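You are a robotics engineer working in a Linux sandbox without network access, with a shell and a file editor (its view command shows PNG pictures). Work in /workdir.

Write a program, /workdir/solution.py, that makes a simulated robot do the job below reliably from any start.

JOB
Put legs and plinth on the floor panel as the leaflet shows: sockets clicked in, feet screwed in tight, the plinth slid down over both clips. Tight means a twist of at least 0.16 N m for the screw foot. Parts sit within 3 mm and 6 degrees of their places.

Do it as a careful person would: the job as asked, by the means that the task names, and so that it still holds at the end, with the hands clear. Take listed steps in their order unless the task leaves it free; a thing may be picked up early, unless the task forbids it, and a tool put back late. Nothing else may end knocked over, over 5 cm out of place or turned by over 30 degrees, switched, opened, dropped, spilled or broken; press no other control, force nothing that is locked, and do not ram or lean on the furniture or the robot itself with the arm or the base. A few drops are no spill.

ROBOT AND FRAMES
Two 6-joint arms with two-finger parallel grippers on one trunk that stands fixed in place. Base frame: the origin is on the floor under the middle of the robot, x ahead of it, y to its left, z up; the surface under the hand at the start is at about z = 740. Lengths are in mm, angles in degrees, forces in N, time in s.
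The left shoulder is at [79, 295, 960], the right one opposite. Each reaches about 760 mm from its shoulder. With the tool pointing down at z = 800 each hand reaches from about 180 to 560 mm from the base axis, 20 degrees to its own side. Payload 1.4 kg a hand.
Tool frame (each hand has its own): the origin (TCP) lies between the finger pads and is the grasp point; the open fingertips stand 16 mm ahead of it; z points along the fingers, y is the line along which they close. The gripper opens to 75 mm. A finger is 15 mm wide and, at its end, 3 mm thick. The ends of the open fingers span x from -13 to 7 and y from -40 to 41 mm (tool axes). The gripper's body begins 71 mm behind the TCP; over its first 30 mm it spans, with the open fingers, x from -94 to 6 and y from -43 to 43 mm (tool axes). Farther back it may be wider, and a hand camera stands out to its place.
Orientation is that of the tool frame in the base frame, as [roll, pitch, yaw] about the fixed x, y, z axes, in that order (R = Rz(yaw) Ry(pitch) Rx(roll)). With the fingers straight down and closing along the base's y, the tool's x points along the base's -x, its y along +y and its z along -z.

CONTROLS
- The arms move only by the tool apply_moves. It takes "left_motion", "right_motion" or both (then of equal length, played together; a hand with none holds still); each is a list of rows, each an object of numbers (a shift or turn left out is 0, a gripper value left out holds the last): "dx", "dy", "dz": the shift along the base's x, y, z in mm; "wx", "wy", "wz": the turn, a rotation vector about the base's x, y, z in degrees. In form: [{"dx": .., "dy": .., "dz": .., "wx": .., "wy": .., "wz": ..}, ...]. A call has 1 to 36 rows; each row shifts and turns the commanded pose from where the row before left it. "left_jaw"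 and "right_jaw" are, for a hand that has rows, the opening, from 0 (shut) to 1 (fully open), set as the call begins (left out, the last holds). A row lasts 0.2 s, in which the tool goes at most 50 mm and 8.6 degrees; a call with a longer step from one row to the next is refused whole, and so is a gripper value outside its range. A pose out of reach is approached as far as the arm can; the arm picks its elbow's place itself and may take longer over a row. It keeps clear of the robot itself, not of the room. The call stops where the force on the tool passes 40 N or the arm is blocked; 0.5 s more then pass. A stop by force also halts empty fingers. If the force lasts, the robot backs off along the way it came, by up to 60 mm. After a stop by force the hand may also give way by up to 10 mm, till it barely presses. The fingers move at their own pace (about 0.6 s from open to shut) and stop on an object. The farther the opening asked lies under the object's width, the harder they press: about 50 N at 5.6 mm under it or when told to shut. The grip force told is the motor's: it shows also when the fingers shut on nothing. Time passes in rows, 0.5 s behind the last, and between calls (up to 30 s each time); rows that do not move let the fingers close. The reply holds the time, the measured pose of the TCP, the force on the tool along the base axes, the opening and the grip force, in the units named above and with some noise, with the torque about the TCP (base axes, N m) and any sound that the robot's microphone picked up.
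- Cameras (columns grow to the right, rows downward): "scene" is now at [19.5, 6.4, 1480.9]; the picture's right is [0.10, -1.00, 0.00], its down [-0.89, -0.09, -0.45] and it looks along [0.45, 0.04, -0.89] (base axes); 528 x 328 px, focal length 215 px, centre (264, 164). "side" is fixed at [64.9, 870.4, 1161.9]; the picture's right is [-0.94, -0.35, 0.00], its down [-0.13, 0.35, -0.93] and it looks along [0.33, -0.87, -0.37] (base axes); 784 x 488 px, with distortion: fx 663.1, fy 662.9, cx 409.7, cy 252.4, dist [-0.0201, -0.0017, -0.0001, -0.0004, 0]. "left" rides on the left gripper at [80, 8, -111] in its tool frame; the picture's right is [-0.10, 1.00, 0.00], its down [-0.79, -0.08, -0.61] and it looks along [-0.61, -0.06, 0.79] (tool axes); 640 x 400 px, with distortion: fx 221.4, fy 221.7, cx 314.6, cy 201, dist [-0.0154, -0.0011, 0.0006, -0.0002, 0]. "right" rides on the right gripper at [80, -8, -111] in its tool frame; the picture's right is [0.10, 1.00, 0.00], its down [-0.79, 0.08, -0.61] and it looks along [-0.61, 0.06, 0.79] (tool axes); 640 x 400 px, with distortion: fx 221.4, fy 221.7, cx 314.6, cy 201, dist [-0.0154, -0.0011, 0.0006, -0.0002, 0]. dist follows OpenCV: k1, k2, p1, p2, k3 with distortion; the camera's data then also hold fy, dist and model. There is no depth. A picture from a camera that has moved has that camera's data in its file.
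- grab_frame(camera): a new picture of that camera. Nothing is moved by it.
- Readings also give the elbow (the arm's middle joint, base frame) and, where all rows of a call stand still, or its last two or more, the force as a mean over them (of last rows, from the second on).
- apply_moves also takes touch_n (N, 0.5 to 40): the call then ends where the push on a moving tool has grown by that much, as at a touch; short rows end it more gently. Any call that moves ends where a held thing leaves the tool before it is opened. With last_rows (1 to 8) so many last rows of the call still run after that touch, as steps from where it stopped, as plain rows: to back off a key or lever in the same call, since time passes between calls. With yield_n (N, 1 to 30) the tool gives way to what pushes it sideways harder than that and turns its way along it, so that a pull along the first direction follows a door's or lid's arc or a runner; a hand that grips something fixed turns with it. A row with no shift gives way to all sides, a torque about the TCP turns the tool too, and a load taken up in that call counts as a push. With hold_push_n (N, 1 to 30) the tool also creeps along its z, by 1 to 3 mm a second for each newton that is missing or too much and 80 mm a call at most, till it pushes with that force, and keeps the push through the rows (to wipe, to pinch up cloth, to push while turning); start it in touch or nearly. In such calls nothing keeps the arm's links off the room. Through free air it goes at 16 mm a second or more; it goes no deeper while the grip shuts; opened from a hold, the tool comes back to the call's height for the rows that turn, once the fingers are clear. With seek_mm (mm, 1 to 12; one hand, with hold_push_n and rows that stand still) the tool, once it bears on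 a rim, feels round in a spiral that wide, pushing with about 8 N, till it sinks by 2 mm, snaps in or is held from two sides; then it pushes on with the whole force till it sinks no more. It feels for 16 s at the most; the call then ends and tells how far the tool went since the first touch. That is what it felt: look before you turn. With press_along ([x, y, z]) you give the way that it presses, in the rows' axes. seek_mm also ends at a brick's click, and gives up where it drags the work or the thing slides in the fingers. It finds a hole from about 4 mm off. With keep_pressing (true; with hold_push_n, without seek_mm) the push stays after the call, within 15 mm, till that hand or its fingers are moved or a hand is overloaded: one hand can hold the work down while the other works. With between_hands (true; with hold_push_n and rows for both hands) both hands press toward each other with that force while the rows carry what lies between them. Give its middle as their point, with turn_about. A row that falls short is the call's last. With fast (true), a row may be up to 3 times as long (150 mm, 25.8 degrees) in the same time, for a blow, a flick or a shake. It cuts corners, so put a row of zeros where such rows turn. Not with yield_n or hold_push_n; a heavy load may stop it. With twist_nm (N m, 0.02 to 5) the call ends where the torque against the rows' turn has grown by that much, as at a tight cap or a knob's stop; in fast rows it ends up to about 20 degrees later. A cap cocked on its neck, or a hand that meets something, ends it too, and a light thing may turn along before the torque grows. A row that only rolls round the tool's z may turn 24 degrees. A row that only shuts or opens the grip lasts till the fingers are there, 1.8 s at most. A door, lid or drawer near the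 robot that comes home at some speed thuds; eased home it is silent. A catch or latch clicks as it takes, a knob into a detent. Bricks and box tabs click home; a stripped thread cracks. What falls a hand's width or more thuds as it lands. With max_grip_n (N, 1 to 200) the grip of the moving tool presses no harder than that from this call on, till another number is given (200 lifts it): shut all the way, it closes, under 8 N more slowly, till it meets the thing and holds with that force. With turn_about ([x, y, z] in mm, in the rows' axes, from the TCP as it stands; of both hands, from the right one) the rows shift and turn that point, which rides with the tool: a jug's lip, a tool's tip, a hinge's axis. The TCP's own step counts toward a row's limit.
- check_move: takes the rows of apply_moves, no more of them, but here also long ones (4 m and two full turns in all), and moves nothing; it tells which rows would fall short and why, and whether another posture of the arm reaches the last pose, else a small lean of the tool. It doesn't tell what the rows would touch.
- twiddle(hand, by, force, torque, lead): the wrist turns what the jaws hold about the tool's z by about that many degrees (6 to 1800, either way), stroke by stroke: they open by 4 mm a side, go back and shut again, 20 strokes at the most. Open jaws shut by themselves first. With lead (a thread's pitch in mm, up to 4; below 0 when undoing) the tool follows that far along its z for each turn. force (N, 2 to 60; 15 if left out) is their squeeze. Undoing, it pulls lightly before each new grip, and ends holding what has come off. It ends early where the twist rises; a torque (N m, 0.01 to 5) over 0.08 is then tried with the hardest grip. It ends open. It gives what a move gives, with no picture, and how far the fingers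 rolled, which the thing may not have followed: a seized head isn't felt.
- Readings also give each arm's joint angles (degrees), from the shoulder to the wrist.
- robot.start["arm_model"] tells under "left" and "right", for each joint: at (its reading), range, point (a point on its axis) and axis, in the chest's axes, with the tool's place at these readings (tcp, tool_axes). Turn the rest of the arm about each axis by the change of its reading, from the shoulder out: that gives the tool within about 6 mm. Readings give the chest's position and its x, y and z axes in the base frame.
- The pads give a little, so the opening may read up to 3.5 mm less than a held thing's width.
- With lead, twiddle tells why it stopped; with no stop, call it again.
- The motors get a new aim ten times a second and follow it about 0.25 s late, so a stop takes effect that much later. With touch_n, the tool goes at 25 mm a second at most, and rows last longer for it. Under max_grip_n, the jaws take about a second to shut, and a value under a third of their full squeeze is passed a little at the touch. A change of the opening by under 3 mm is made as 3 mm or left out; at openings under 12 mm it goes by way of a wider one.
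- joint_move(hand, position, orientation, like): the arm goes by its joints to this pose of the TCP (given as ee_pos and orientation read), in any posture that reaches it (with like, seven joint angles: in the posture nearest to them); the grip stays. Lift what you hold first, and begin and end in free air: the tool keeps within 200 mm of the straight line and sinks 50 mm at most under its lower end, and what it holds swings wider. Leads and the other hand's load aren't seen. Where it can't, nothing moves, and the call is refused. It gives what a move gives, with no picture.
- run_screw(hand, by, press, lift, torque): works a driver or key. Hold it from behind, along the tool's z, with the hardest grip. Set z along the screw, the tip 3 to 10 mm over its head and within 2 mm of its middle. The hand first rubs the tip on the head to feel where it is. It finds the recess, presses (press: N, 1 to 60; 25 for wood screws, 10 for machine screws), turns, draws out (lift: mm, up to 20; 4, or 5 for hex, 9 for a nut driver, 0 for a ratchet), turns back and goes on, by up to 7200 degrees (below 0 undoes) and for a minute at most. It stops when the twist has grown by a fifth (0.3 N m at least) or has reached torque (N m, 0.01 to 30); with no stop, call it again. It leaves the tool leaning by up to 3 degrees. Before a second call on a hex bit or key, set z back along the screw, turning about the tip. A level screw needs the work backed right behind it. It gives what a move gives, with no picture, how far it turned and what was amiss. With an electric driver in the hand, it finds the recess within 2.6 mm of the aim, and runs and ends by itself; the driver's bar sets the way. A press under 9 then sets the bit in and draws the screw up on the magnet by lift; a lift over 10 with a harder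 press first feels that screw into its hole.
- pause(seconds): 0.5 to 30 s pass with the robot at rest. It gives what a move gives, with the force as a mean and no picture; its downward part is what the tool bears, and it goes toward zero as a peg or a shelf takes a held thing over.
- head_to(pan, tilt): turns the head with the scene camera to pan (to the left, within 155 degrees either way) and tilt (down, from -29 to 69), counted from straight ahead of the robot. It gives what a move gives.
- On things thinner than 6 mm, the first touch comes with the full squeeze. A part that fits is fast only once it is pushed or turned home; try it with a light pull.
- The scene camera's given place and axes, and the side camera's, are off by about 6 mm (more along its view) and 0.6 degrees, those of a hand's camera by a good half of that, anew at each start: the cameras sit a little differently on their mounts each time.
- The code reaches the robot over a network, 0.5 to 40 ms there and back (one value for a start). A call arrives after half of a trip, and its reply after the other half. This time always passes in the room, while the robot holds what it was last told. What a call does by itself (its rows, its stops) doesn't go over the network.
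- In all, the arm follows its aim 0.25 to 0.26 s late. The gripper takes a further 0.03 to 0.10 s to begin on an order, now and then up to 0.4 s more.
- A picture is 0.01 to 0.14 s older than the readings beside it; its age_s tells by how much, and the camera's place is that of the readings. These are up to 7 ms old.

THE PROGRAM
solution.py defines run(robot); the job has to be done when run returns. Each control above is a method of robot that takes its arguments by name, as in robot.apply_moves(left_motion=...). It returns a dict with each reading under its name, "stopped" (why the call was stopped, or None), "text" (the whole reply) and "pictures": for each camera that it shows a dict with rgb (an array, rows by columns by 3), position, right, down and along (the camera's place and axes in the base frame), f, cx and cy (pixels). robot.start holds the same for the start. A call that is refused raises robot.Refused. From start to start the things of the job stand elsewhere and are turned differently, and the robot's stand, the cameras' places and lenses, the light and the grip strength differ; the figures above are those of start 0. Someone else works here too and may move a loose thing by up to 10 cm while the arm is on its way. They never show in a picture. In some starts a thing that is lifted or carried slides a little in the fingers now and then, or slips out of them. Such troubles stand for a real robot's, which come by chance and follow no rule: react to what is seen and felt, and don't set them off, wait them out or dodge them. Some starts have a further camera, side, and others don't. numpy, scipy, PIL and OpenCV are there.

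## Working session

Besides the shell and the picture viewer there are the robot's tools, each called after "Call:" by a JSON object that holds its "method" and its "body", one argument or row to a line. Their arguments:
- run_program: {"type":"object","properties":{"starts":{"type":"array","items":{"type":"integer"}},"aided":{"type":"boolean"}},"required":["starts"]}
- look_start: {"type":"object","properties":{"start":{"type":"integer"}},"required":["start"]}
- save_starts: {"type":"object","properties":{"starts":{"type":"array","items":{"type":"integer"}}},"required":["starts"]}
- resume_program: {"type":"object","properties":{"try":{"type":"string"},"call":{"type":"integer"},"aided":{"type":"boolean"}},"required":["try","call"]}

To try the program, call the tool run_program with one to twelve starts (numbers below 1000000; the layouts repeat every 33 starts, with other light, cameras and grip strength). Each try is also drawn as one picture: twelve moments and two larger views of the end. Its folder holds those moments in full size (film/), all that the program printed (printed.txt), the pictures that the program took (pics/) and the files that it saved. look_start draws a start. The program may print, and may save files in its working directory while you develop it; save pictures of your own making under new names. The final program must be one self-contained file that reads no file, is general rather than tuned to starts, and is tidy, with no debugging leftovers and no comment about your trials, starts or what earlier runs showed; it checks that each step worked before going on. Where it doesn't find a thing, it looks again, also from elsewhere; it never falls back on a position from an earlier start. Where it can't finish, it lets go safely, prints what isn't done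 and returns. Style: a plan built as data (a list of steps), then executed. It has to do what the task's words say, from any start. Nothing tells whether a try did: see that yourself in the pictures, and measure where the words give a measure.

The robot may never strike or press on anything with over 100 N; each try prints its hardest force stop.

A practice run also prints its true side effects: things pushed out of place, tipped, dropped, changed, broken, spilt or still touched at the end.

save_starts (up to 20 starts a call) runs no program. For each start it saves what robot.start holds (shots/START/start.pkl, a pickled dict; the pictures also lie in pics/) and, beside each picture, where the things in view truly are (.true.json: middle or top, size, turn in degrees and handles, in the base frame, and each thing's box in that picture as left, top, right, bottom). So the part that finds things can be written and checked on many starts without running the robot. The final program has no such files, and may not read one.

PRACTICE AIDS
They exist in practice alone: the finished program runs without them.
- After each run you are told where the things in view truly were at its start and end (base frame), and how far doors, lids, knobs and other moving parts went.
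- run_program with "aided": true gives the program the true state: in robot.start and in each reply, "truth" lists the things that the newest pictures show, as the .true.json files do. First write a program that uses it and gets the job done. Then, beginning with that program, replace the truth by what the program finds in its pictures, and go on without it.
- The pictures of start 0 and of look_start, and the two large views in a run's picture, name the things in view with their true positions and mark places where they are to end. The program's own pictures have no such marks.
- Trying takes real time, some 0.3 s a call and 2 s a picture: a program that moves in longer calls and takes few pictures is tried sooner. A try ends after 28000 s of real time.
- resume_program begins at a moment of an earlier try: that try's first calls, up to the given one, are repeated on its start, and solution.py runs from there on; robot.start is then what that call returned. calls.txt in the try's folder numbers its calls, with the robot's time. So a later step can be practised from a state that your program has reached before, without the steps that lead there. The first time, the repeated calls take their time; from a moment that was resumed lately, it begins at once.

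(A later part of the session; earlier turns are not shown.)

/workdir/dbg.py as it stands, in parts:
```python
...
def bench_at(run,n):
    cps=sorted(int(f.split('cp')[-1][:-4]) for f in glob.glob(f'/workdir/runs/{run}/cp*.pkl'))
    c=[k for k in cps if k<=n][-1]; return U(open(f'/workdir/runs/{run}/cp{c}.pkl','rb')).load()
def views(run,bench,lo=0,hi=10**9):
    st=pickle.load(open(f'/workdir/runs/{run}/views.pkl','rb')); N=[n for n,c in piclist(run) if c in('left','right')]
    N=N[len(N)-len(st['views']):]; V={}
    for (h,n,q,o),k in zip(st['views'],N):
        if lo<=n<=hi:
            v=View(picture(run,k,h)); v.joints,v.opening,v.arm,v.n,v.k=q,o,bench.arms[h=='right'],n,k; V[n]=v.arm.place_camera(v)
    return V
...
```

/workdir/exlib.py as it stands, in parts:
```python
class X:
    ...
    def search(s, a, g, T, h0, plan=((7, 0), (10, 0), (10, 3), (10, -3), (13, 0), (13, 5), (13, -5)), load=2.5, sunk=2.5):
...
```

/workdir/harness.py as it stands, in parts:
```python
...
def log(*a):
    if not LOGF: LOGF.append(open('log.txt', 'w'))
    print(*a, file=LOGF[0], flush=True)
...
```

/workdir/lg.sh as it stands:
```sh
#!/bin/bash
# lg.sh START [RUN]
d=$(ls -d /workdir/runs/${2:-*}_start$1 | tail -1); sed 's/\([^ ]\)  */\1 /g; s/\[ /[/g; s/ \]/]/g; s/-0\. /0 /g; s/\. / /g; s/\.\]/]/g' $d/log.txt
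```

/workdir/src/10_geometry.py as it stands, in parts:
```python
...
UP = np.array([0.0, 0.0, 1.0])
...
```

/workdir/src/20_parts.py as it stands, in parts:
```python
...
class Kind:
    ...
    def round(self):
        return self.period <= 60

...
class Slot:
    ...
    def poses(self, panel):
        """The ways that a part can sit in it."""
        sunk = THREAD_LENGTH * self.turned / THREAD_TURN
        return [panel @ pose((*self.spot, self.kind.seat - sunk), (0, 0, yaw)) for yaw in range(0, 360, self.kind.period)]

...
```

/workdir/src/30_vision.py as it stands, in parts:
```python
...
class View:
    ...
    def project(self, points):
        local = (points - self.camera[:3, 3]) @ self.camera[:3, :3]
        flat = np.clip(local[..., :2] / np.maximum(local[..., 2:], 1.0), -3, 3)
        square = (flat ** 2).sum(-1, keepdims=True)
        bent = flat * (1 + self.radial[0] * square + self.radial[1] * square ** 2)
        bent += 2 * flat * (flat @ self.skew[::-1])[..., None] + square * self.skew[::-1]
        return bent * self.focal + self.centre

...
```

Call:
{"method": "run_program", "body": {
  "starts": [9,10,17,11,6,19,30],
  "aided": true
}}

```text
start 9: the program ran to its end; ended at 1451 s after 688 calls; force stops 0; side effects: none; picture: runs/039_start9/film.png
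truly, at the start (base frame, mm): floor panel middle [510.0, 50.0, 749.0], turned -90.0 degrees; leg tube middle [394.0, 438.0, 794.0], turned -90.0 degrees; plinth clip middle [760.0, -170.0, 747.0], turned 6.0 degrees; leg tube middle [474.0, 272.0, 795.0], turned -90.0 degrees; plinth clip middle [670.0, -266.0, 753.0], turned -17.0 degrees; leg tube middle [536.0, 184.0, 774.0], turned 180.0 degrees; leg tube middle [674.0, 309.0, 785.0], turned 65.0 degrees; short plinth middle [510.0, -353.0, 799.0], turned 0.0 degrees; leg socket middle [498.0, 448.0, 767.0], turned -176.0 degrees; leg socket middle [606.0, 458.0, 768.0], turned 76.0 degrees; leg socket middle [445.0, 358.0, 768.0], turned -90.0 degrees; leg socket middle [575.0, 358.0, 768.0], turned -90.0 degrees; screw foot middle [412.0, -145.0, 770.0], turned 7.0 degrees; screw foot middle [585.0, -244.0, 770.0], turned -151.0 degrees; screw foot middle [505.0, -173.0, 771.0], turned -90.0 degrees; screw foot middle [497.0, -288.0, 770.0], turned 172.0 degrees
truly, at the end (base frame, mm): floor panel middle [401.0, 51.0, 749.0], turned -94.0 degrees; leg tube middle [489.0, 150.0, 809.0], turned -155.0 degrees; plinth clip middle [792.0, -189.0, 747.0], turned -28.0 degrees; leg tube middle [472.0, -60.0, 809.0], turned -154.0 degrees; plinth clip middle [496.0, 149.0, 791.0], turned 86.0 degrees; leg tube middle [293.0, -46.0, 809.0], turned 87.0 degrees; leg tube middle [310.0, 164.0, 809.0], turned 25.0 degrees; short plinth middle [510.0, -353.0, 799.0], turned 0.0 degrees; leg socket middle [473.0, -60.0, 766.0], turned 86.0 degrees; leg socket middle [489.0, 150.0, 766.0], turned 86.0 degrees; leg socket middle [293.0, -46.0, 766.0], turned -94.0 degrees; leg socket middle [310.0, 164.0, 766.0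], turned -94.0 degrees; screw foot middle [412.0, -145.0, 770.0], turned 7.0 degrees; screw foot middle [585.0, -244.0, 770.0], turned -151.0 degrees; screw foot middle [505.0, -173.0, 771.0], turned -90.0 degrees; screw foot middle [497.0, -288.0, 770.0], turned 172.0 degrees
put in clip 1: clip 1 doesn't sit as it should
put in clip 2: something is in the fingers' way
put in clip 2: no way was found to bring a clip to its place
put in clip 2: no way was found to bring a clip to its place
put in clip 2: no way was found to bring a clip to its place
put in clip 2: no way was found to bring a clip to its place
put in clip 2: no way was found to bring a clip to its place
put in clip 2: the clip has slipped from the fingers

start 10: the program ran to its end; ended at 2248 s after 1066 calls; force stops 0; side effects: plinth foot1 on the floor; picture: runs/039_start10/film.png
truly, at the start (base frame, mm): floor panel middle [538.0, 44.0, 749.0], turned -178.0 degrees; leg tube middle [365.0, 355.0, 794.0], turned 114.0 degrees; plinth clip middle [723.0, -172.0, 747.0], turned -145.0 degrees; leg tube middle [452.0, 243.0, 794.0], turned 165.0 degrees; plinth clip middle [619.0, -243.0, 756.0], turned -31.0 degrees; leg tube middle [564.0, 320.0, 794.0], turned -171.0 degrees; leg tube middle [708.0, 263.0, 785.0], turned 129.0 degrees; short plinth middle [510.0, -353.0, 799.0], turned 0.0 degrees; leg socket middle [448.0, 492.0, 763.0], turned 46.0 degrees; leg socket middle [672.0, 455.0, 763.0], turned -131.0 degrees; leg socket middle [495.0, 383.0, 767.0], turned 21.0 degrees; leg socket middle [684.0, 348.0, 758.0], turned -15.0 degrees; screw foot middle [418.0, -173.0, 771.0], turned -90.0 degrees; screw foot middle [411.0, -291.0, 770.0], turned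 164.0 degrees; screw foot middle [505.0, -173.0, 771.0], turned -90.0 degrees; screw foot middle [505.0, -260.0, 771.0], turned -90.0 degrees
truly, at the end (base frame, mm): floor panel middle [422.0, 47.0, 749.0], turned -174.0 degrees; leg tube middle [325.0, -43.0, 809.0], turned 64.0 degrees; plinth clip middle [326.0, -50.0, 791.0], turned 7.0 degrees; leg tube middle [534.0, -22.0, 809.0], turned 124.0 degrees; plinth clip middle [535.0, -30.0, 791.0], turned 7.0 degrees; leg tube middle [517.0, 157.0, 809.0], turned -177.0 degrees; leg tube middle [307.0, 135.0, 809.0], turned 67.0 degrees; short plinth middle [435.0, -74.0, 808.0], turned 5.0 degrees; leg socket middle [307.0, 136.0, 766.0], turned 6.0 degrees; leg socket middle [516.0, 157.0, 766.0], turned -174.0 degrees; leg socket middle [325.0, -43.0, 766.0], turned -174.0 degrees; leg socket middle [534.0, -22.0, 766.0], turned -174.0 degrees; screw foot middle [325.0, -43.0, 847.0], turned -44.0 degrees; screw foot middle [308.0, 160.0, 19.0], turned 176.0 degrees; screw foot middle [517.0, 157.0, 847.0], turned -72.0 degrees; screw foot middle [534.0, -22.0, 847.0], turned -94.0 degrees
put in socket 1: the socket didn't stay where it was set down
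put in clip 2: the clip has slipped from the fingers
put in the plinth: the right arm was stopped: stopped in row 6 (right hand): the held thing left the tool; the commanded pose is now the measured one
put in foot 4: no foot was found
put in foot 4: no foot was found
put in foot 4: no foot was found
put in foot 4: no foot was found
put in foot 4: no foot was found

start 17: the program ran to its end; ended at 1641 s after 788 calls; force stops 0; side effects: none; picture: runs/039_start17/film.png
truly, at the start (base frame, mm): floor panel middle [460.0, 50.0, 749.0], turned -90.0 degrees; leg tube middle [329.0, 185.0, 774.0], turned -3.0 degrees; plinth clip middle [711.0, -190.0, 747.0], turned -36.0 degrees; leg tube middle [424.0, 272.0, 795.0], turned -90.0 degrees; plinth clip middle [550.0, -289.0, 756.0], turned 110.0 degrees; leg tube middle [496.0, 272.0, 795.0], turned -90.0 degrees; leg tube middle [678.0, 216.0, 757.0], turned -93.0 degrees; short plinth middle [460.0, -353.0, 799.0], turned 0.0 degrees; leg socket middle [421.0, 497.0, 763.0], turned 0.0 degrees; leg socket middle [616.0, 465.0, 763.0], turned 42.0 degrees; leg socket middle [395.0, 358.0, 768.0], turned -90.0 degrees; leg socket middle [474.0, 371.0, 767.0], turned 158.0 degrees; screw foot middle [368.0, -173.0, 771.0], turned -90.0 degrees; screw foot middle [523.0, -179.0, 770.0], turned -1.0 degrees; screw foot middle [455.0, -173.0, 771.0], turned -90.0 degrees; screw foot middle [455.0, -260.0, 771.0], turned -90.0 degrees
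truly, at the end (base frame, mm): floor panel middle [405.0, 49.0, 749.0], turned -90.0 degrees; leg tube middle [304.0, 152.0, 810.0], turned 91.0 degrees; plinth clip middle [781.0, -172.0, 747.0], turned 120.0 degrees; leg tube middle [483.0, 155.0, 809.0], turned -89.0 degrees; plinth clip middle [491.0, 155.0, 791.0], turned 89.0 degrees; leg tube middle [486.0, -55.0, 809.0], turned -150.0 degrees; leg tube middle [304.0, -56.0, 810.0], turned 151.0 degrees; short plinth middle [460.0, -353.0, 799.0], turned 0.0 degrees; leg socket middle [304.0, 153.0, 767.0], turned -90.0 degrees; leg socket middle [484.0, 155.0, 766.0], turned 90.0 degrees; leg socket middle [486.0, -55.0, 766.0], turned -90.0 degrees; leg socket middle [305.0, -56.0, 767.0], turned 90.0 degrees; screw foot middle [368.0, -173.0, 771.0], turned -90.0 degrees; screw foot middle [523.0, -179.0, 770.0], turned 0.0 degrees; screw foot middle [455.0, -173.0, 771.0], turned -90.0 degrees; screw foot middle [455.0, -260.0, 771.0], turned -90.0 degrees
put in clip 2: the right arm was stopped: stopped in row 9 (right hand): the held thing left the tool; the commanded pose is now the measured one
put in clip 2: the clip has slipped from the fingers
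put in clip 2: no way was found to bring a clip to its place
put in clip 2: no way was found to bring a clip to its place
put in clip 2: no way was found to bring a clip to its place
put in clip 2: no way was found to bring a clip to its place
put in clip 2: no way was found to bring a clip to its place
Not done: clip 2, the plinth, foot 1, foot 2, foot 3, foot 4.

start 11: the program ran to its end; ended at 1378 s after 666 calls; force stops 0; side effects: none; picture: runs/039_start11/film.png
truly, at the start (base frame, mm): floor panel middle [437.0, 43.0, 749.0], turned -92.0 degrees; leg tube middle [310.0, 394.0, 794.0], turned 34.0 degrees; plinth clip middle [585.0, -177.0, 756.0], turned -133.0 degrees; leg tube middle [380.0, 238.0, 794.0], turned -163.0 degrees; plinth clip middle [533.0, -291.0, 756.0], turned -178.0 degrees; leg tube middle [518.0, 313.0, 794.0], turned 116.0 degrees; leg tube middle [632.0, 274.0, 785.0], turned 39.0 degrees; short plinth middle [537.0, -466.0, 753.0], turned -170.0 degrees; leg socket middle [383.0, 444.0, 768.0], turned -86.0 degrees; leg socket middle [569.0, 457.0, 767.0], turned -170.0 degrees; leg socket middle [390.0, 358.0, 768.0], turned -86.0 degrees; leg socket middle [605.0, 364.0, 763.0], turned 50.0 degrees; screw foot middle [368.0, -173.0, 771.0], turned -90.0 degrees; screw foot middle [368.0, -260.0, 771.0], turned -90.0 degrees; screw foot middle [485.0, -205.0, 770.0], turned 84.0 degrees; screw foot middle [461.0, -290.0, 770.0], turned 27.0 degrees
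truly, at the end (base frame, mm): floor panel middle [431.0, 43.0, 749.0], turned -91.0 degrees; leg tube middle [333.0, 151.0, 809.0], turned -32.0 degrees; plinth clip middle [521.0, 146.0, 805.0], turned 88.0 degrees; leg tube middle [513.0, 146.0, 809.0], turned -151.0 degrees; plinth clip middle [520.0, 146.0, 791.0], turned 86.0 degrees; leg tube middle [507.0, -63.0, 810.0], turned 88.0 degrees; leg tube middle [327.0, -59.0, 809.0], turned -32.0 degrees; short plinth middle [537.0, -466.0, 753.0], turned -170.0 degrees; leg socket middle [328.0, -59.0, 766.0], turned -91.0 degrees; leg socket middle [508.0, -63.0, 767.0], turned 89.0 degrees; leg socket middle [333.0, 151.0, 766.0], turned -91.0 degrees; leg socket middle [513.0, 146.0, 766.0], turned 89.0 degrees; screw foot middle [368.0, -173.0, 771.0], turned -90.0 degrees; screw foot middle [368.0, -260.0, 771.0], turned -90.0 degrees; screw foot middle [485.0, -205.0, 770.0], turned 84.0 degrees; screw foot middle [461.0, -290.0, 770.0], turned 27.0 degrees
put in clip 1: clip 1 doesn't sit as it should
put in clip 1: clip 1 doesn't sit as it should
put in clip 2: no clip was found
put in clip 1: no clip was found
put in clip 1: no clip was found
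put in clip 1: no clip was found
put in clip 1: no clip was found
put in clip 1: no clip was found

start 6: the program ran to its end; ended at 1587 s after 784 calls; force stops 0; side effects: none; picture: runs/039_start6/film.png
truly, at the start (base frame, mm): floor panel middle [503.0, 3.0, 749.0], turned -91.0 degrees; leg tube middle [371.0, 271.0, 794.0], turned 30.0 degrees; plinth clip middle [722.0, -230.0, 747.0], turned 134.0 degrees; leg tube middle [474.0, 222.0, 795.0], turned -90.0 degrees; plinth clip middle [567.0, -237.0, 756.0], turned 179.0 degrees; leg tube middle [546.0, 222.0, 795.0], turned -90.0 degrees; leg tube middle [700.0, 208.0, 785.0], turned -117.0 degrees; short plinth middle [503.0, -413.0, 799.0], turned 0.0 degrees; leg socket middle [513.0, 400.0, 767.0], turned -156.0 degrees; leg socket middle [679.0, 386.0, 758.0], turned -22.0 degrees; leg socket middle [445.0, 308.0, 768.0], turned -90.0 degrees; leg socket middle [575.0, 308.0, 768.0], turned -90.0 degrees; screw foot middle [410.0, -232.0, 771.0], turned -90.0 degrees; screw foot middle [410.0, -319.0, 771.0], turned -90.0 degrees; screw foot middle [497.0, -232.0, 771.0], turned -90.0 degrees; screw foot middle [497.0, -319.0, 771.0], turned -90.0 degrees
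truly, at the end (base frame, mm): floor panel middle [398.0, 4.0, 749.0], turned -94.0 degrees; leg tube middle [484.0, 104.0, 809.0], turned 26.0 degrees; plinth clip middle [479.0, -106.0, 791.0], turned 87.0 degrees; leg tube middle [471.0, -106.0, 809.0], turned -154.0 degrees; plinth clip middle [492.0, 104.0, 791.0], turned 87.0 degrees; leg tube middle [305.0, 115.0, 809.0], turned -94.0 degrees; leg tube middle [292.0, -94.0, 809.0], turned -155.0 degrees; short plinth middle [518.0, -4.0, 808.0], turned 87.0 degrees; leg socket middle [305.0, 115.0, 766.0], turned 86.0 degrees; leg socket middle [484.0, 104.0, 766.0], turned -94.0 degrees; leg socket middle [292.0, -95.0, 766.0], turned -94.0 degrees; leg socket middle [471.0, -106.0, 766.0], turned 86.0 degrees; screw foot middle [305.0, 115.0, 847.0], turned -34.0 degrees; screw foot middle [471.0, -106.0, 847.0], turned -68.0 degrees; screw foot middle [292.0, -94.0, 847.0], turned -43.0 degrees; screw foot middle [484.0, 104.0, 847.0], turned -60.0 degrees
All parts are in place.

start 19: the program ran to its end; ended at 1794 s after 880 calls; force stops 0; side effects: none; picture: runs/039_start19/film.png
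truly, at the start (base frame, mm): floor panel middle [523.0, -10.0, 749.0], turned -91.0 degrees; leg tube middle [320.0, 194.0, 794.0], turned 99.0 degrees; plinth clip middle [599.0, -202.0, 756.0], turned -103.0 degrees; leg tube middle [364.0, 270.0, 794.0], turned 20.0 degrees; plinth clip middle [577.0, -308.0, 756.0], turned -157.0 degrees; leg tube middle [490.0, 146.0, 773.0], turned 16.0 degrees; leg tube middle [594.0, 213.0, 794.0], turned 26.0 degrees; short plinth middle [460.0, -403.0, 799.0], turned 0.0 degrees; leg socket middle [410.0, 447.0, 764.0], turned -75.0 degrees; leg socket middle [587.0, 411.0, 767.0], turned 179.0 degrees; leg socket middle [444.0, 335.0, 767.0], turned -1.0 degrees; leg socket middle [579.0, 318.0, 767.0], turned -104.0 degrees; screw foot middle [368.0, -223.0, 771.0], turned -90.0 degrees; screw foot middle [380.0, -341.0, 770.0], turned -154.0 degrees; screw foot middle [455.0, -223.0, 771.0], turned -90.0 degrees; screw foot middle [455.0, -310.0, 771.0], turned -90.0 degrees
truly, at the end (base frame, mm): floor panel middle [405.0, -11.0, 749.0], turned -92.0 degrees; leg tube middle [482.0, -119.0, 809.0], turned 87.0 degrees; plinth clip middle [496.0, 91.0, 791.0], turned 88.0 degrees; leg tube middle [309.0, 97.0, 809.0], turned -31.0 degrees; plinth clip middle [489.0, -119.0, 791.0], turned 88.0 degrees; leg tube middle [489.0, 91.0, 809.0], turned 86.0 degrees; leg tube middle [302.0, -112.0, 810.0], turned -33.0 degrees; short plinth middle [525.0, -16.0, 808.0], turned 88.0 degrees; leg socket middle [309.0, 97.0, 766.0], turned 88.0 degrees; leg socket middle [482.0, -119.0, 766.0], turned 88.0 degrees; leg socket middle [302.0, -113.0, 767.0], turned -92.0 degrees; leg socket middle [489.0, 91.0, 766.0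], turned -92.0 degrees; screw foot middle [482.0, -119.0, 847.0], turned -77.0 degrees; screw foot middle [489.0, 91.0, 847.0], turned -104.0 degrees; screw foot middle [302.0, -111.0, 848.0], turned -7.0 degrees; screw foot middle [309.0, 97.0, 847.0], turned -50.0 degrees
All parts are in place.

start 30: the program ran to its end; ended at 1698 s after 834 calls; force stops 0; side effects: none; picture: runs/039_start30/film.png
truly, at the start (base frame, mm): floor panel middle [460.0, 50.0, 749.0], turned -90.0 degrees; leg tube middle [352.0, 272.0, 795.0], turned -90.0 degrees; plinth clip middle [626.0, -153.0, 753.0], turned 118.0 degrees; leg tube middle [449.0, 180.0, 774.0], turned 2.0 degrees; plinth clip middle [529.0, -238.0, 756.0], turned 23.0 degrees; leg tube middle [496.0, 272.0, 795.0], turned -90.0 degrees; leg tube middle [705.0, 287.0, 756.0], turned -84.0 degrees; short plinth middle [459.0, -380.0, 799.0], turned 149.0 degrees; leg socket middle [357.0, 421.0, 767.0], turned 81.0 degrees; leg socket middle [581.0, 474.0, 767.0], turned 55.0 degrees; leg socket middle [395.0, 358.0, 768.0], turned -90.0 degrees; leg socket middle [598.0, 384.0, 767.0], turned 179.0 degrees; screw foot middle [366.0, -162.0, 771.0], turned -92.0 degrees; screw foot middle [363.0, -249.0, 771.0], turned -92.0 degrees; screw foot middle [453.0, -164.0, 771.0], turned -92.0 degrees; screw foot middle [450.0, -251.0, 771.0], turned -92.0 degrees
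truly, at the end (base frame, mm): floor panel middle [405.0, 48.0, 749.0], turned -92.0 degrees; leg tube middle [488.0, 150.0, 809.0], turned -94.0 degrees; plinth clip middle [496.0, 149.0, 791.0], turned 87.0 degrees; leg tube middle [309.0, 156.0, 809.0], turned -34.0 degrees; plinth clip middle [488.0, -61.0, 791.0], turned 88.0 degrees; leg tube middle [481.0, -60.0, 809.0], turned -153.0 degrees; leg tube middle [301.0, -53.0, 809.0], turned 148.0 degrees; short plinth middle [525.0, 43.0, 808.0], turned 88.0 degrees; leg socket middle [309.0, 156.0, 766.0], turned 88.0 degrees; leg socket middle [489.0, 150.0, 766.0], turned 88.0 degrees; leg socket middle [301.0, -54.0, 766.0], turned -92.0 degrees; leg socket middle [481.0, -60.0, 766.0], turned 88.0 degrees; screw foot middle [488.0, 150.0, 847.0], turned -17.0 degrees; screw foot middle [481.0, -60.0, 847.0], turned -44.0 degrees; screw foot middle [301.0, -53.0, 847.0], turned 6.0 degrees; screw foot middle [309.0, 156.0, 847.0], turned -10.0 degrees
put in socket 2: something is in the fingers' way
All parts are in place.
```

```bash
cd /workdir; cat lq.sh; grep -n "^==\|SETBACK" runs/039_start11/log.txt | cut -c1-100 | sed -n 9,22p; grep -n "^==\|SETBACK" runs/039_start10/log.txt | cut -c1-120 | sed -n 14,40p
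```

```text
#!/bin/bash
# lq.sh START RUN FROMCALL TOCALL : compact log without survey confirms
./lg.sh $1 $2 | python3 -c "
import sys,re
a,b=int(sys.argv[1]),int(sys.argv[2]); n=0; sv=False
for l in sys.stdin:
    m=re.search(r'#(\d+)',l)
    if m: n=int(m.group(1))
    if l.startswith('=='): sv='find the panel' in l
    if a<=n<=b and not re.match(r' [a-z]+<',l) and not (sv and l.startswith('confirm') and 'True' in l[:20]) and not (l.startswith('sits') and 'True' in l[:18]):
        l=re.sub(r'( P?\d\.\d\d/\d+\[[^\]]*\])+',lambda m:' '+' '.join(x.split('[')[0] for x in m.group(0).replace('] ',']|').strip().split('|')[:4]),l.rstrip())
        print(l[:190])
" $3 $4
164:== put in tube 4 #290 t=555.7 real=854
178:== put in clip 1 #312 t=591.8 real=913
207:SETBACK clip 1 doesn't sit as it should
208:== find the panel and the parts #365 t=704.2 real=1081
228:== put in clip 1 #403 t=776.3 real=1160
258:SETBACK clip 1 doesn't sit as it should
259:== put in clip 1 #456 t=911.9 real=1419
273:== put in clip 2 #476 t=961.4 real=1517
275:SETBACK no clip was found
276:== find the panel and the parts #476 t=961.4 real=1517
300:== put in clip 1 #514 t=1031.5 real=1601
302:SETBACK no clip was found
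303:== find the panel and the parts #514 t=1031.5 real=1601
320:== put in clip 1 #552 t=1127.6 real=1685
239:== put in tube 4 #403 t=774.9 real=1065
255:== put in clip 1 #430 t=824.4 real=1160
276:== put in clip 2 #462 t=894.1 real=1287
284:SETBACK the clip has slipped from the fingers
285:== find the panel and the parts #473 t=915.5 real=1303
304:== put in clip 2 #518 t=999.7 real=1383
330:== put in the plinth #577 t=1124.2 real=1554
339:SETBACK the right arm was stopped: stopped in row 6 (right hand): the held thing left the tool; the commanded pose i
340:== find the panel and the parts #587 t=1145.1 real=1572
357:== put in the plinth #648 t=1304.0 real=1730
371:== put in foot 1 #683 t=1370.5 real=1871
386:== screw foot 1 tight #706 t=1408.4 real=1925
405:== put in foot 2 #753 t=1522.9 real=2200
419:== screw foot 2 tight #774 t=1554.8 real=2253
432:== put in foot 3 #810 t=1647.7 real=2443
445:== screw foot 3 tight #833 t=1680.8 real=2490
461:== put in foot 4 #876 t=1789.8 real=2738
463:SETBACK no foot was found
464:== find the panel and the parts #876 t=1789.8 real=2738
472:== put in foot 4 #924 t=1901.6 real=2827
474:SETBACK no foot was found
475:== find the panel and the parts #924 t=1901.6 real=2827
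483:== put in foot 4 #970 t=2005.6 real=2905
485:SETBACK no foot was found
486:== find the panel and the parts #970 t=2005.6 real=2905
494:== put in foot 4 #1017 t=2120.5 real=3002
496:SETBACK no foot was found
```

```bash
cd /workdir && ./lq.sh 11 039 312 514 | cut -c1-175
```

```text
 sits #312 True tube 4 P0.62/474 0.73/106 TRUE d[2 7 -0] y-33 t0
== put in clip 1 #312 t=591.8 real=913
put_in( clip 1 ) #312
 plan_move #312 None
 plan_move #312 None
 plan_move #312 Move(23.2 right w42 at goal [1 -20 8] <[355.8 48.2 758] y58 t0> rest)
 plan_move #312 Move(21.6 right w42 at goal [1 -5 18] <[355.8 48.2 758] y58 t0> rest)
 choose_part #312 clip<[532.5 -292.9 749.2] y1 t1> Move(21.6 right w42 at goal [1 -5 18] <[355.8 48.2 758] y58 t0> rest)
 confirm #315 True clip<[533.6 -293.3 746.9] y1 t1> 0.76/162 0.76/162 0.64/155 0.61/162 TRUE d[0 6 -2] y-178 t0
 take #320 o40.4 e[-1.1 -0.5 -0.7 -0.2 0.3 -0] tool [-1 -5 -39] (6s)
 lift_off #322 0.26/186 0.64/182 0.68/132 0.70/125 TRUE d[1 6 -1] y-179 t1
 plan_move #322 Move(18.6 right w42 at goal [1 -4 19] <[355.8 48.2 758] y58 t0> rest)
 set_down( <[355.8 48.2 758] y58 t0> ) #322
  confirm #333 True clip<[355.5 47.7 755.6] y59 t0> 0.71/165 0.70/165 0.60/155 0.62/152 TRUE d[0 8 -2] y-121 t0
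 plan_move #333 Move(10.9 left w42 at goal [17 8 -131] <[517.3 152.1 784] y-92 t0> last)
 confirm #336 True clip<[357 46.7 755.4] y59 t1> 0.77/150 0.77/150 0.62/142 0.62/143 TRUE d[1 7 -3] y-121 t0
 take #342 o40.1 e[-0.2 0.2 -0.5 0.1 0.2 -0] tool [-2 15 19] (7s)
 lift_off #344 0.34/175 0.72/190 0.70/145 0.71/137 TRUE d[1 6 -1] y-120 t0
 plan_move #344 Move(6.8 left w42 at goal [17 7 -132] <[517.3 152.1 784] y-92 t0> last)
 sight #346 0.63/181 0.64/146 0.64/139 P0.75/463 e[0.8 -1.1 90.1 0.2 0.3 0] F[1.8 -0.8 -0.1]
 sight #348 0.44/175 0.37/177 0.39/118 P0.75/469 e[0.2 0 77.4 0.4 -0.2 0.2] F[-1.1 -0.5 -0.2]
 sight #352 0.46/153 0.37/140 0.38/127 P0.75/474 e[-1.4 3 67.4 0.2 0 0.2] F[0.9 -0.7 3.6]
 stir #354 5 e[1.1 -2.4 13.6 -0.5 -1.5 0.1] F[-1.9 1.2 7.1] (11s)
 stir #355 8 e[1.3 -2.3 13.5 -0.5 -1.1 -0] F[-2.7 -0.4 7.2] (12s)
 stir #356 8 e[0.4 -2.7 13.2 -0.7 -1.1 -0] F[-2.6 1.7 10] (13s)
 stir #357 5 e[0 -3.4 12.5 -0.7 -0.7 -0.1] F[-2.9 0.5 16] (13s)
 work_down #357 False e[0 -3.4 63.6 -0.7 -0.7 -0.1] F[-2.9 0.5 16] (56s)
 sight #358 0.47/136 0.40/134 0.37/119 P0.76/454 e[0.5 2.6 66.5 -1.5 -0.5 0.2] F[-2.9 0.5 16]
 sits #365 False clip 1 0.73/43 0.64/58 0.64/59 0.46/89 TRUE d[-1 7 0] y86 t0
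 confirm #365 False clip<[517.1 148.7 852.5] y-92 t2> 0.25/165 0.36/167 0.33/158 0.34/159 TRUE d[1 4 69] y86 t0
SETBACK clip 1 doesn't sit as it should
== find the panel and the parts #365 t=704.2 real=1081
free_hands( ) #365
confirm #403 False clip<[517.1 148.7 852.5] y-92 t2> 0.16/546 0.16/518 0.18/537 0.19/582 TRUE d[1 4 69] y86 t0
survey #403 panel <[432.5 49.6 758] y-92 t0> missing [('clip', 1)]
      foot<[484.6 -197.6 747.7] y131 t2>
      foot<[459.6 -282.1 748.4] y-67 t4>
      foot<[367.2 -166.9 748.8] y117 t1>
      foot<[367.2 -253 747.9] y129 t2>
      clip<[592.6 -174.4 747.4] y48 t1>
      plinth<[528.2 -411.6 747.5] y11 t90> (80s)
== put in clip 1 #403 t=776.3 real=1160
put_in( clip 1 ) #403
 plan_move #403 None
 plan_move #403 Move(23.5 right w42 at goal [-2 -20 -12] <[354.3 48.2 758] y58 t0> rest)
 choose_part #403 clip<[592.6 -174.4 747.4] y48 t1> Move(23.5 right w42 at goal [-2 -20 -12] <[354.3 48.2 758] y58 t0> rest)
 confirm #406 True clip<[592 -175.4 747.8] y47 t0> 0.77/167 0.77/167 0.66/148 0.64/151 TRUE d[1 7 -1] y-133 t0
 take #410 o40.2 e[0.1 0 -1 0 0 0.1] tool [-4 -20 -22] (7s)
 lift_off #412 0.15/181 0.64/170 0.68/117 0.68/114 TRUE d[1 6 -1] y-131 t1
 plan_move #412 Move(19.2 right w42 at goal [-1 -20 -13] <[354.3 48.2 758] y58 t0> rest)
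 set_down( <[354.3 48.2 758] y58 t0> ) #412
  confirm #423 True clip<[352.2 45.2 756.5] y58 t0> 0.79/168 0.79/168 0.66/151 0.68/150 TRUE d[0 6 -2] y-122 t0
 plan_move #423 Move(10.5 left w42 at goal [17 8 -131] <[516 151.8 784] y-92 t0> last)
 confirm #426 True clip<[351.8 44.4 755.7] y58 t1> 0.77/148 0.77/148 0.60/142 0.57/150 TRUE d[0 6 -2] y-122 t0
 take #431 o40.2 e[-1.2 0.2 -0.7 -0.1 0.2 -0.1] tool [-3 15 17] (10s)
 lift_off #433 0.33/172 0.71/185 0.72/133 0.70/143 TRUE d[0 5 -1] y-121 t0
 plan_move #433 Move(6.7 left w42 at goal [18 8 -133] <[516 151.8 784] y-92 t0> last)
 sight #435 0.65/188 0.65/137 0.65/137 P0.75/460 e[0.7 -0.8 88.9 0.9 0.2 0.1] F[-0.2 0.1 0.7]
 sight #437 0.46/176 0.39/159 0.42/131 P0.75/472 e[0.8 -0.8 75.8 0.6 -0.3 0.1] F[0.4 -0.5 -0.3]
 stir #441 6 e[-1 -1 -0.5 -1 0.5 0.4] F[-0.1 -0.6 3.9] (15s)
 sight #442 0.48/157 0.42/131 0.37/120 P0.74/473 e[-0.4 1.7 67.3 -0.8 0.2 0.6] F[-0.1 -0.6 3.9]
 stir #444 5 e[1 -1.6 13.6 -0.8 -1.4 -0] F[-2.9 -0.2 6.5] (16s)
 stir #445 8 e[1.1 -2.1 13.6 -0.9 -1.2 0.1] F[-3.4 0.3 7] (15s)
 stir #446 8 e[0.4 -2.5 13.2 -1.4 -1 -0.2] F[-1.6 0.2 10.9] (18s)
 stir #447 5 e[-6.1 -3 -17.7 -1.3 2.2 -0.4] F[0.6 0.6 6.1] (19s)
 stir #448 5 e[-5.7 -1.2 -9.3 -0.6 1.7 -0.4] F[-1.3 0.8 8.4] (20s)
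 stir #449 5 e[-4 -1.7 9.8 0.2 0.4 -0.2] F[-3.7 -0.7 15.1] (14s)
 work_down #449 False e[-4 -1.7 8.8 0.2 0.4 -0.2] F[-3.7 -0.7 15.1] (113s)
 sight #450 0.51/102 0.48/94 0.49/63 P0.59/591 e[0.9 2 11.7 0.7 0 -0.7] F[-3.7 -0.7 15.1]
 sits #456 False clip 1 0.47/139 0.51/141 0.49/96 0.53/83 TRUE d[-1 7 -0] y87 t0
 confirm #456 True clip<[511.6 154.3 796.7] y-90 t1> 0.37/170 0.51/141 0.47/101 0.54/85 TRUE d[0 8 -1] y90 t0
SETBACK clip 1 doesn't sit as it should
== put in clip 1 #456 t=911.9 real=1419
put_in( clip 1 ) #456
 plan_move #456 Move(13.0 left w42 at goal [29 13 -129] <[511.7 153.9 784] y-91 t0> last)
 plan_move #456 Move(13.0 left w42 at goal [29 13 -129] <[511.7 153.9 784] y-91 t0> last)
 choose_part #456 clip<[511.6 154.3 796.7] y-90 t1> Move(13.0 left w42 at goal [29 13 -129] <[511.7 153.9 784] y-91 t0> last)
 confirm #458 True clip<[511.9 150.2 796.9] y-90 t1> 0.65/63 0.64/64 0.37/55 0.35/55 TRUE d[0 4 -1] y90 t0
 take #464 o40.0 e[0.4 0.6 -0.7 -0.2 0.2 0] tool [27 13 -128] (6s)
 stir #466 5 e[0.8 -3.1 12.1 0.9 -0.9 -0.1] F[-3.5 0.2 7.5] (11s)
 stir #467 8 e[0.7 -2.9 11.8 0.9 -1 -0] F[-2.4 0.1 6.6] (14s)
 stir #468 8 e[0.5 -2.8 10.9 1 -0.9 -0.3] F[-2.3 -0.3 10.4] (15s)
 stir #469 5 e[-0.2 -3.1 9.9 1.2 -0.3 -0.6] F[-1.4 -0.2 15.3] (15s)
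 work_down #469 False e[-0.2 -3.1 8.9 1.2 -0.3 -0.6] F[-1.4 -0.2 15.3] (61s)
 sight #470 0.52/84 0.52/77 0.54/58 P0.63/463 e[1.7 1.9 11.9 1.7 -0.4 -1.5] F[-1.4 -0.2 15.3]
 sits #476 True clip 1 0.34/120 0.40/148 0.33/71 0.32/72 TRUE d[0 8 -0] y86 t0
== put in clip 2 #476 t=961.4 real=1517
put_in( clip 2 ) #476
SETBACK no clip was found
== find the panel and the parts #476 t=961.4 real=1517
free_hands( ) #476
sits #514 False clip 1 0.53/147 0.34/68 0.37/192 0.37/191 TRUE d[0 7 0] y86 t0
confirm #514 False clip<[512.1 152.8 784] y-91 t0> 0.42/327 0.42/331 0.42/227 0.26/305 TRUE d[0 7 0] y86 t0
survey #514 panel <[429.5 49.8 758] y-91 t0> missing [('clip', 2)]
      foot<[484.7 -198.7 748.1] y132 t1>
      foot<[459.9 -283.4 748.8] y-67 t3>
      foot<[368.3 -167.3 747.8] y118 t0>
      foot<[367 -253.9 747.7] y129 t2>
      plinth<[527.6 -412.3 747.8] y10 t90> (84s)
== put in clip 1 #514 t=1031.5 real=1601
put_in( clip 1 ) #514
SETBACK no clip was found
== find the panel and the parts #514 t=1031.5 real=1601
free_hands( ) #514
```

```bash
cd /workdir && ./lq.sh 10 039 577 683 | cut -c1-175; sed 's/  */ /g' runs/039_start10/trace.txt | awk '$1>=578 && $1<=590' | cut -c1-200
```

```text
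 sits #577 True clip 2 0.64/84 0.69/39 0.76/35 0.75/35 TRUE d[-3 4 0] y5 t0
== put in the plinth #577 t=1124.2 real=1554
hang_plinth( the plinth ) #577
 plan_move #577 Move(4.2 right w16 at goal [1 -20 6] <[430.8 -66.7 758] y-174 t0> last)
 choose_part #577 plinth<[511.5 -345.4 748.2] y-180 t0> Move(4.2 right w16 at goal [1 -20 6] <[430.8 -66.7 758] y-174 t0> last)
 confirm #580 True plinth<[512.4 -342 748.1] y-180 t1> 0.79/161 0.72/168 0.75/164 0.73/139 TRUE d[2 6 -1] y0 t0
 take #584 o15.8 e[-0.5 -1.6 -1.3 -0.6 -0.2 0.2] tool [1 -20 0]
 lift_off #586 0.79/53 0.54/106 0.55/110 0.54/113 TRUE d[1 8 -1] y0 t1
 plan_move #586 Move(1.3 right w16 at goal [-1 -22 6] <[430.8 -66.7 758] y-174 t0> last)
   !! #587 stopped in row 6 (right hand): the held thing left the tool; the commanded pose is now the measured one None
SETBACK the right arm was stopped: stopped in row 6 (right hand): the held thing left the tool; the commanded pose is now the measured one
== find the panel and the parts #587 t=1145.1 real=1572
free_hands( ) #587
   !! #588 None thud
confirm #634 False foot<[410.9 -286.4 748.2] y102 t2> 0.13/342 TRUE d[-94 -27 -2] y-90 t0
confirm #634 False foot<[504.7 -255.4 748.9] y39 t1> 0.43/221 TRUE d[0 5 -1] y-90 t0
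confirm #634 False plinth<[507.1 -229.8 810] y-177 t2> 0.17/1479 0.16/1396 0.16/1489 0.16/1392 TRUE d[-1 79 61] y3 t0
survey #648 panel <[419.5 51.5 758] y-174 t0> missing [('foot', 1)]
      foot<[417.6 -169.2 748.5] y17 t1>
      foot<[505.3 -169.1 748.1] y104 t1>
      plinth<[509.2 -306.9 748.2] y-176 t0>
      foot<[504.2 -257.2 749.1] y69 t3> (150s)
== put in the plinth #648 t=1304.0 real=1730
hang_plinth( the plinth ) #648
 plan_move #648 Move(4.0 right w16 at goal [1 -15 6] <[432.1 -66.4 758] y-174 t0> last)
 choose_part #648 plinth<[509.2 -306.9 748.2] y-176 t0> Move(4.0 right w16 at goal [1 -15 6] <[432.1 -66.4 758] y-174 t0> last)
 confirm #651 True plinth<[510.1 -305.3 748.7] y-176 t0> 0.86/168 0.78/189 0.80/170 0.78/189 TRUE d[3 5 -0] y3 t0
 take #657 o15.8 e[0.5 -0.7 -0.6 -0.2 0.1 -0] tool [1 -14 4]
 lift_off #659 0.74/48 0.53/103 0.54/105 0.35/62 TRUE d[2 7 -1] y3 t0
 plan_move #659 Move(1.4 right w16 at goal [-1 -15 6] <[432.1 -66.4 758] y-174 t0> last)
 sight #663 0.48/176 0.24/173 0.22/176 P0.71/517 e[-0.6 -14.8 51.2 0.4 -0.6 -0] F[0.8 0.7 -3.1]
 sight #668 0.38/165 0.41/167 0.40/167 P0.71/517 e[2.3 -13.8 26.6 -0.2 -0.3 0.1] F[-1.3 -1 -3.4]
 stir #674 5 e[0.6 3.9 2.2 0 0.1 0.4] F[1.4 -0.6 1.4] (19s)
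 work_down #674 True e[0.6 3.9 1.2 0 0.1 0.4] F[1.4 -0.6 1.4] (45s)
 sight #677 0.38/133 0.35/131 0.29/122 P0.64/466 e[0.3 -0.2 -1.1 -0.3 -0.1 -0] F[-0.2 -0.5 -1.9] (7s)
 sits #683 True the plinth P0.65/465 0.83/165 TRUE d[-3 2 1] y6 t0
== put in foot 1 #683 t=1370.5 real=1871
put_in( foot 1 ) #683
 plan_move #683 Move(6.1 right w54 at goal [8 -29 30] <[532.1 -16.8 838] y46 t0> last)
 plan_move #683 Move(7.0 right w54 at goal [7 -40 20] <[532.1 -16.8 838] y126 t0> last)
 plan_move #683 Move(6.0 right w54 at goal [11 -34 35] <[532.1 -16.8 838] y66 t0> last)
 choose_part #683 foot<[504.2 -257.2 749.1] y69 t3> Move(6.0 right w54 at goal [11 -34 35] <[532.1 -16.8 838] y66 t0> last)
578 1131.0 l 25 {'left_jaw': 1.0} [275.7, 434.9, 959.4] F [0.0, 0.4, 0.8] T [0.02, 0.01, -0.01] o 75.0 
579 1134.5 r 14 {'right_jaw': 0.48} [503.8, -359.9, 888.7] F [-1.1, 0.6, 0.4] T [0.03, 0.04, 0.01] o 35.6 
581 1136.9 r 6 [514.1, -357.7, 860.6] F [0.5, -0.6, 0.0] T [0.01, 0.01, -0.01] o 35.6 
582 1139.0 r 8 [516.1, -357.8, 829.2] F [0.5, -0.2, 0.8] T [-0.02, 0.03, -0.03] o 35.6 
583 1139.8 r 1 [513.9, -356.4, 825.5] F [0.5, -0.8, 0.0] T [0.0, 0.0, 0.0] o 35.6 
584 1140.7 r 1 {'max_grip_n': 200, 'right_jaw': 0.0} [513.9, -358.0, 823.6] F [0.2, 0.0, 1.0] T [-0.01, 0.03, 0.06] o 15.8 
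585 1142.8 r 8 [512.6, -359.0, 851.4] F [-0.9, 0.1, -4.0] T [-0.01, 0.02, -0.03] o 15.8 
587 1145.1 r 15 [510.2, -248.7, 886.7] F [-1.8, 0.1, -0.7] T [0.01, -0.01, -0.02] o 0.0 stopped in row 6 (right hand): the held thing left the tool; the commanded pose is now the measured one
588 1145.9 r 1 [510.4, -247.8, 886.5] F [-0.4, 0.1, 0.5] T [0.03, 0.01, 0.01] o 0.0 thud 
589 1146.6 r 1 [510.4, -247.6, 886.5] F [0.5, 1.1, 0.2] T [-0.01, 0.01, 0.0] o 0.0 
590 1147.3 r 1 [510.4, -247.6, 886.5] F [0.7, 1.3, 0.5] T [-0.03, 0.0, 0.04] o 0.0 
```

```bash
cd /workdir && cat > t1.py <<'EOF'
from dbg import *
run='039_start11'; b=bench_at(run,312); V=views(run,b,346,366); print(list(V))
seat=b.slots[8].poses(b.panel)[0]; tube=b.slots[4].part.place
ims=[]
for n,v in V.items():
    c=v.project(seat[:3,3]+UP*50).astype(int)
    im=(255*(v.image[max(c[1]-70,0):c[1]+70,max(c[0]-80,0):c[0]+80,::-1]/255)**.7).astype(np.uint8)[::-1,::-1]
    im=cv2.resize(im,None,fx=3,fy=3,interpolation=cv2.INTER_CUBIC); cv2.putText(im,str(n),(5,25),0,.8,(0,0,255),2); ims.append(im)
mos(ims,3)
EOF
python3 t1.py; sed 's/  */ /g' runs/039_start11/trace.txt | awk '$1>=347 && $1<=364' | cut -c1-200
```

```text
[346, 348, 352, 358, 365]
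347 665.4 l 7 [514.8, 142.3, 879.6] F [-1.1, -0.5, -0.2] T [-0.02, 0.03, 0.0] o 40.1 
349 667.0 l 1 [515.2, 142.8, 876.9] F [3.6, -2.1, 0.2] T [0.01, 0.06, 0.03] o 40.1 
350 667.8 l 1 [513.8, 144.9, 873.5] F [0.6, -0.3, 1.2] T [0.01, 0.01, -0.02] o 40.1 
351 669.5 l 6 [512.9, 145.5, 869.2] F [0.9, -0.7, 3.6] T [-0.06, 0.01, 0.02] o 40.1 
353 672.3 l 7 [513.1, 145.8, 868.6] F [-1.7, -0.3, 5.5] T [-0.09, 0.05, -0.02] o 40.1 
354 676.1 l 16 [513.1, 145.6, 868.1] F [-1.9, 1.2, 7.1] T [-0.05, 0.07, -0.02] o 40.1 
355 679.8 l 16 [513.3, 145.7, 867.6] F [-2.7, -0.4, 7.2] T [-0.09, 0.06, -0.03] o 40.0 
356 683.6 l 16 [512.5, 145.4, 866.8] F [-2.6, 1.7, 10.0] T [-0.12, 0.04, -0.04] o 40.0 
357 687.3 l 16 [512.1, 144.7, 865.4] F [-2.9, 0.5, 16.0] T [-0.19, 0.02, -0.03] o 40.0 
359 689.4 l 3 [513.2, 143.9, 869.1] F [2.8, -0.8, 2.4] T [-0.05, 0.08, -0.02] o 40.0 
360 690.1 l 1 [513.2, 141.3, 869.5] F [0.6, -0.2, 0.7] T [-0.01, 0.0, -0.01] o 40.0 
361 691.0 l 1 {'left_jaw': 0.83} [512.8, 141.3, 868.6] F [0.1, -0.6, 0.3] T [-0.03, 0.01, 0.0] o 62.0 
362 694.1 l 13 [507.8, 139.0, 988.0] F [-1.1, 0.3, 0.0] T [0.0, -0.01, -0.02] o 62.0 
363 703.2 l 36 {'left_jaw': 1.0} [534.0, 200.4, 943.5] F [-0.3, -0.3, -0.5] T [0.05, -0.02, 0.04] o 75.0 
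364 704.2 l 2 {'left_jaw': 1.0} [534.0, 200.4, 943.5] F [0.4, 0.1, 0.5] T [0.0, -0.02, 0.0] o 75.0 
```

View /workdir/v/a.png

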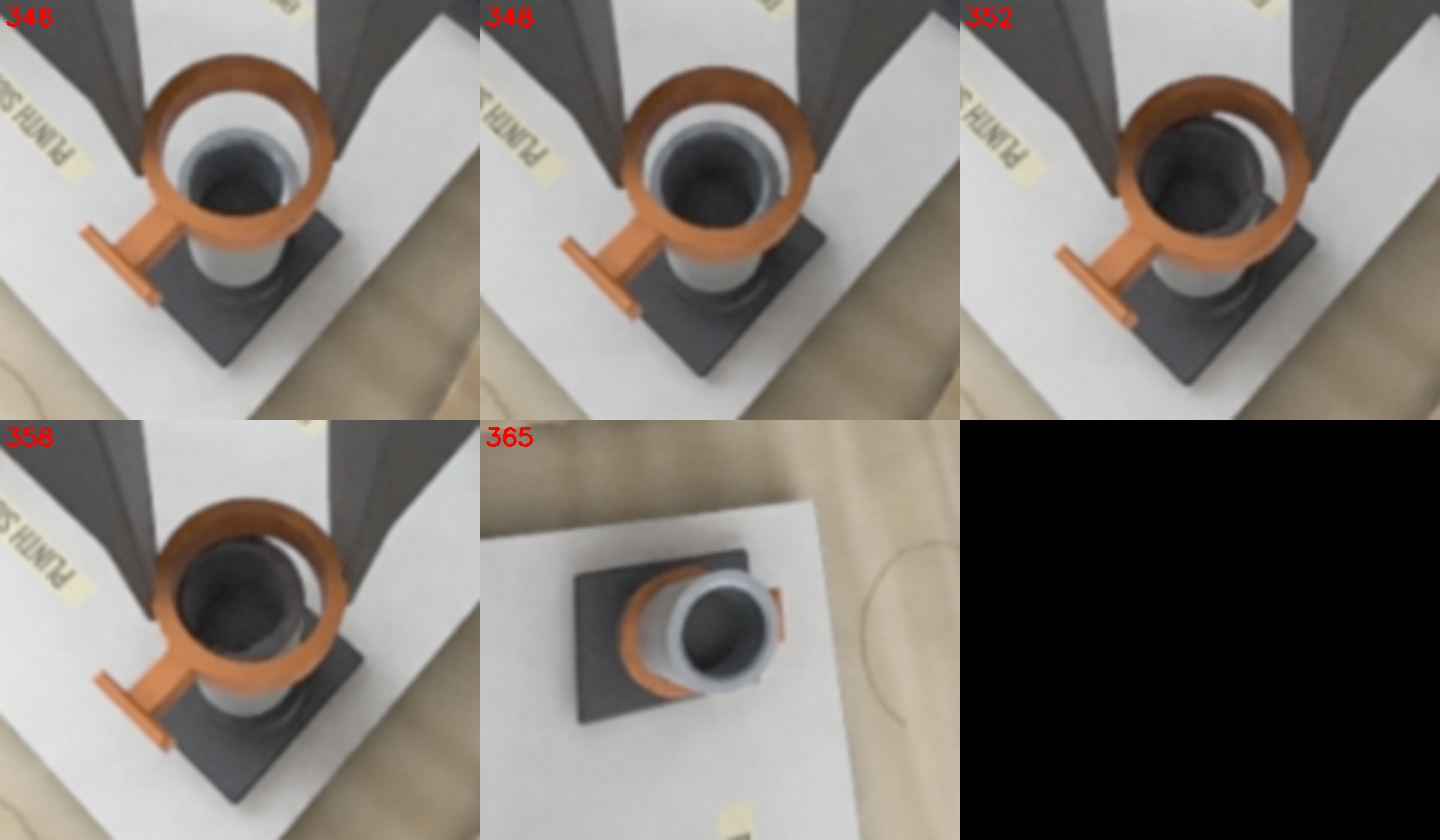

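```bash
cd /workdir && cat > st.py <<'EOF'
import re,glob,sys,collections
import numpy as np
E=dict(socket=10,tube=20,clip=70,foot=16); R=collections.defaultdict(list)
for f in sorted(sum((glob.glob(f'runs/{p}_start*/log.txt') for p in sys.argv[1:]),[])):
    kind=None
    for l in open(f):
        m=re.match(r'== put in (\w+) ',l)
        if l.startswith('=='): kind=m.group(1) if m and m.group(1) in E else None; last=None; st=0; ns=0; since=0
        if not kind: continue
        if l.startswith(' sight'): last=np.array(re.search(r'e\[([^\]]*)\]',l).group(1).split(),float); ns+=1; st+=since; since=0
        if l.startswith(' stir'): since+=1
        m=re.match(r' work_down #(\d+) (\w+)',l)
        if m and last is not None: R[kind].append((round(last[2]-E[kind],1),m.group(2)[0],st,since,round(np.hypot(*last[:2]),1),f.split('/')[1][:3]+'_'+f.split('start')[1].split('/')[0]))
for k,v in R.items():
    print(k,len(v),'depth pct',np.percentile([x[0] for x in v],[5,25,50,75,90,100]),'stirs',np.bincount([x[2] for x in v]),'shakes',np.bincount([x[3] for x in v]))
    print('   ',[x for x in sorted(v,reverse=True) if x[1]=='F' or x[0]>-(9 if k=='tube' else 4.5)][:30])
EOF
python3 st.py 037 039
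```

```text
tube 55 depth pct [-20.34 -18.75 -14.2  -11.6   -9.58  -8.6 ] stirs [ 5 25  2  3 14  0  2  1  0  1  0  0  0  0  0  1  0  0  0  0  0  0  0  0
  1] shakes [37 16  2]
    [(np.float64(-8.6), 'T', 3, 1, np.float64(0.7), '039_9'), (np.float64(-8.6), 'T', 2, 1, np.float64(2.3), '039_10')]
clip 24 depth pct [-18.19 -13.45  -8.2   -4.65  -2.91  -2.4 ] stirs [14  3  2  2  2  0  0  1] shakes [9 4 0 5 1 3 1 1]
    [(np.float64(-2.4), 'T', 0, 0, np.float64(1.1), '037_11'), (np.float64(-2.6), 'F', 0, 4, np.float64(3.3), '039_11'), (np.float64(-2.7), 'F', 1, 6, np.float64(1.7), '039_11'), (np.float64(-3.4), 'T', 0, 3, np.float64(1.0), '037_9'), (np.float64(-3.5), 'T', 1, 7, np.float64(3.6), '039_6')]
foot 25 depth pct [-15.16 -13.9  -11.2   -8.9   -5.96  -2.6 ] stirs [19  4  1  0  0  1] shakes [23  1  1]
    [(np.float64(-2.6), 'T', 0, 1, np.float64(2.5), '037_13'), (np.float64(-2.7), 'T', 1, 2, np.float64(2.9), '037_20')]
```

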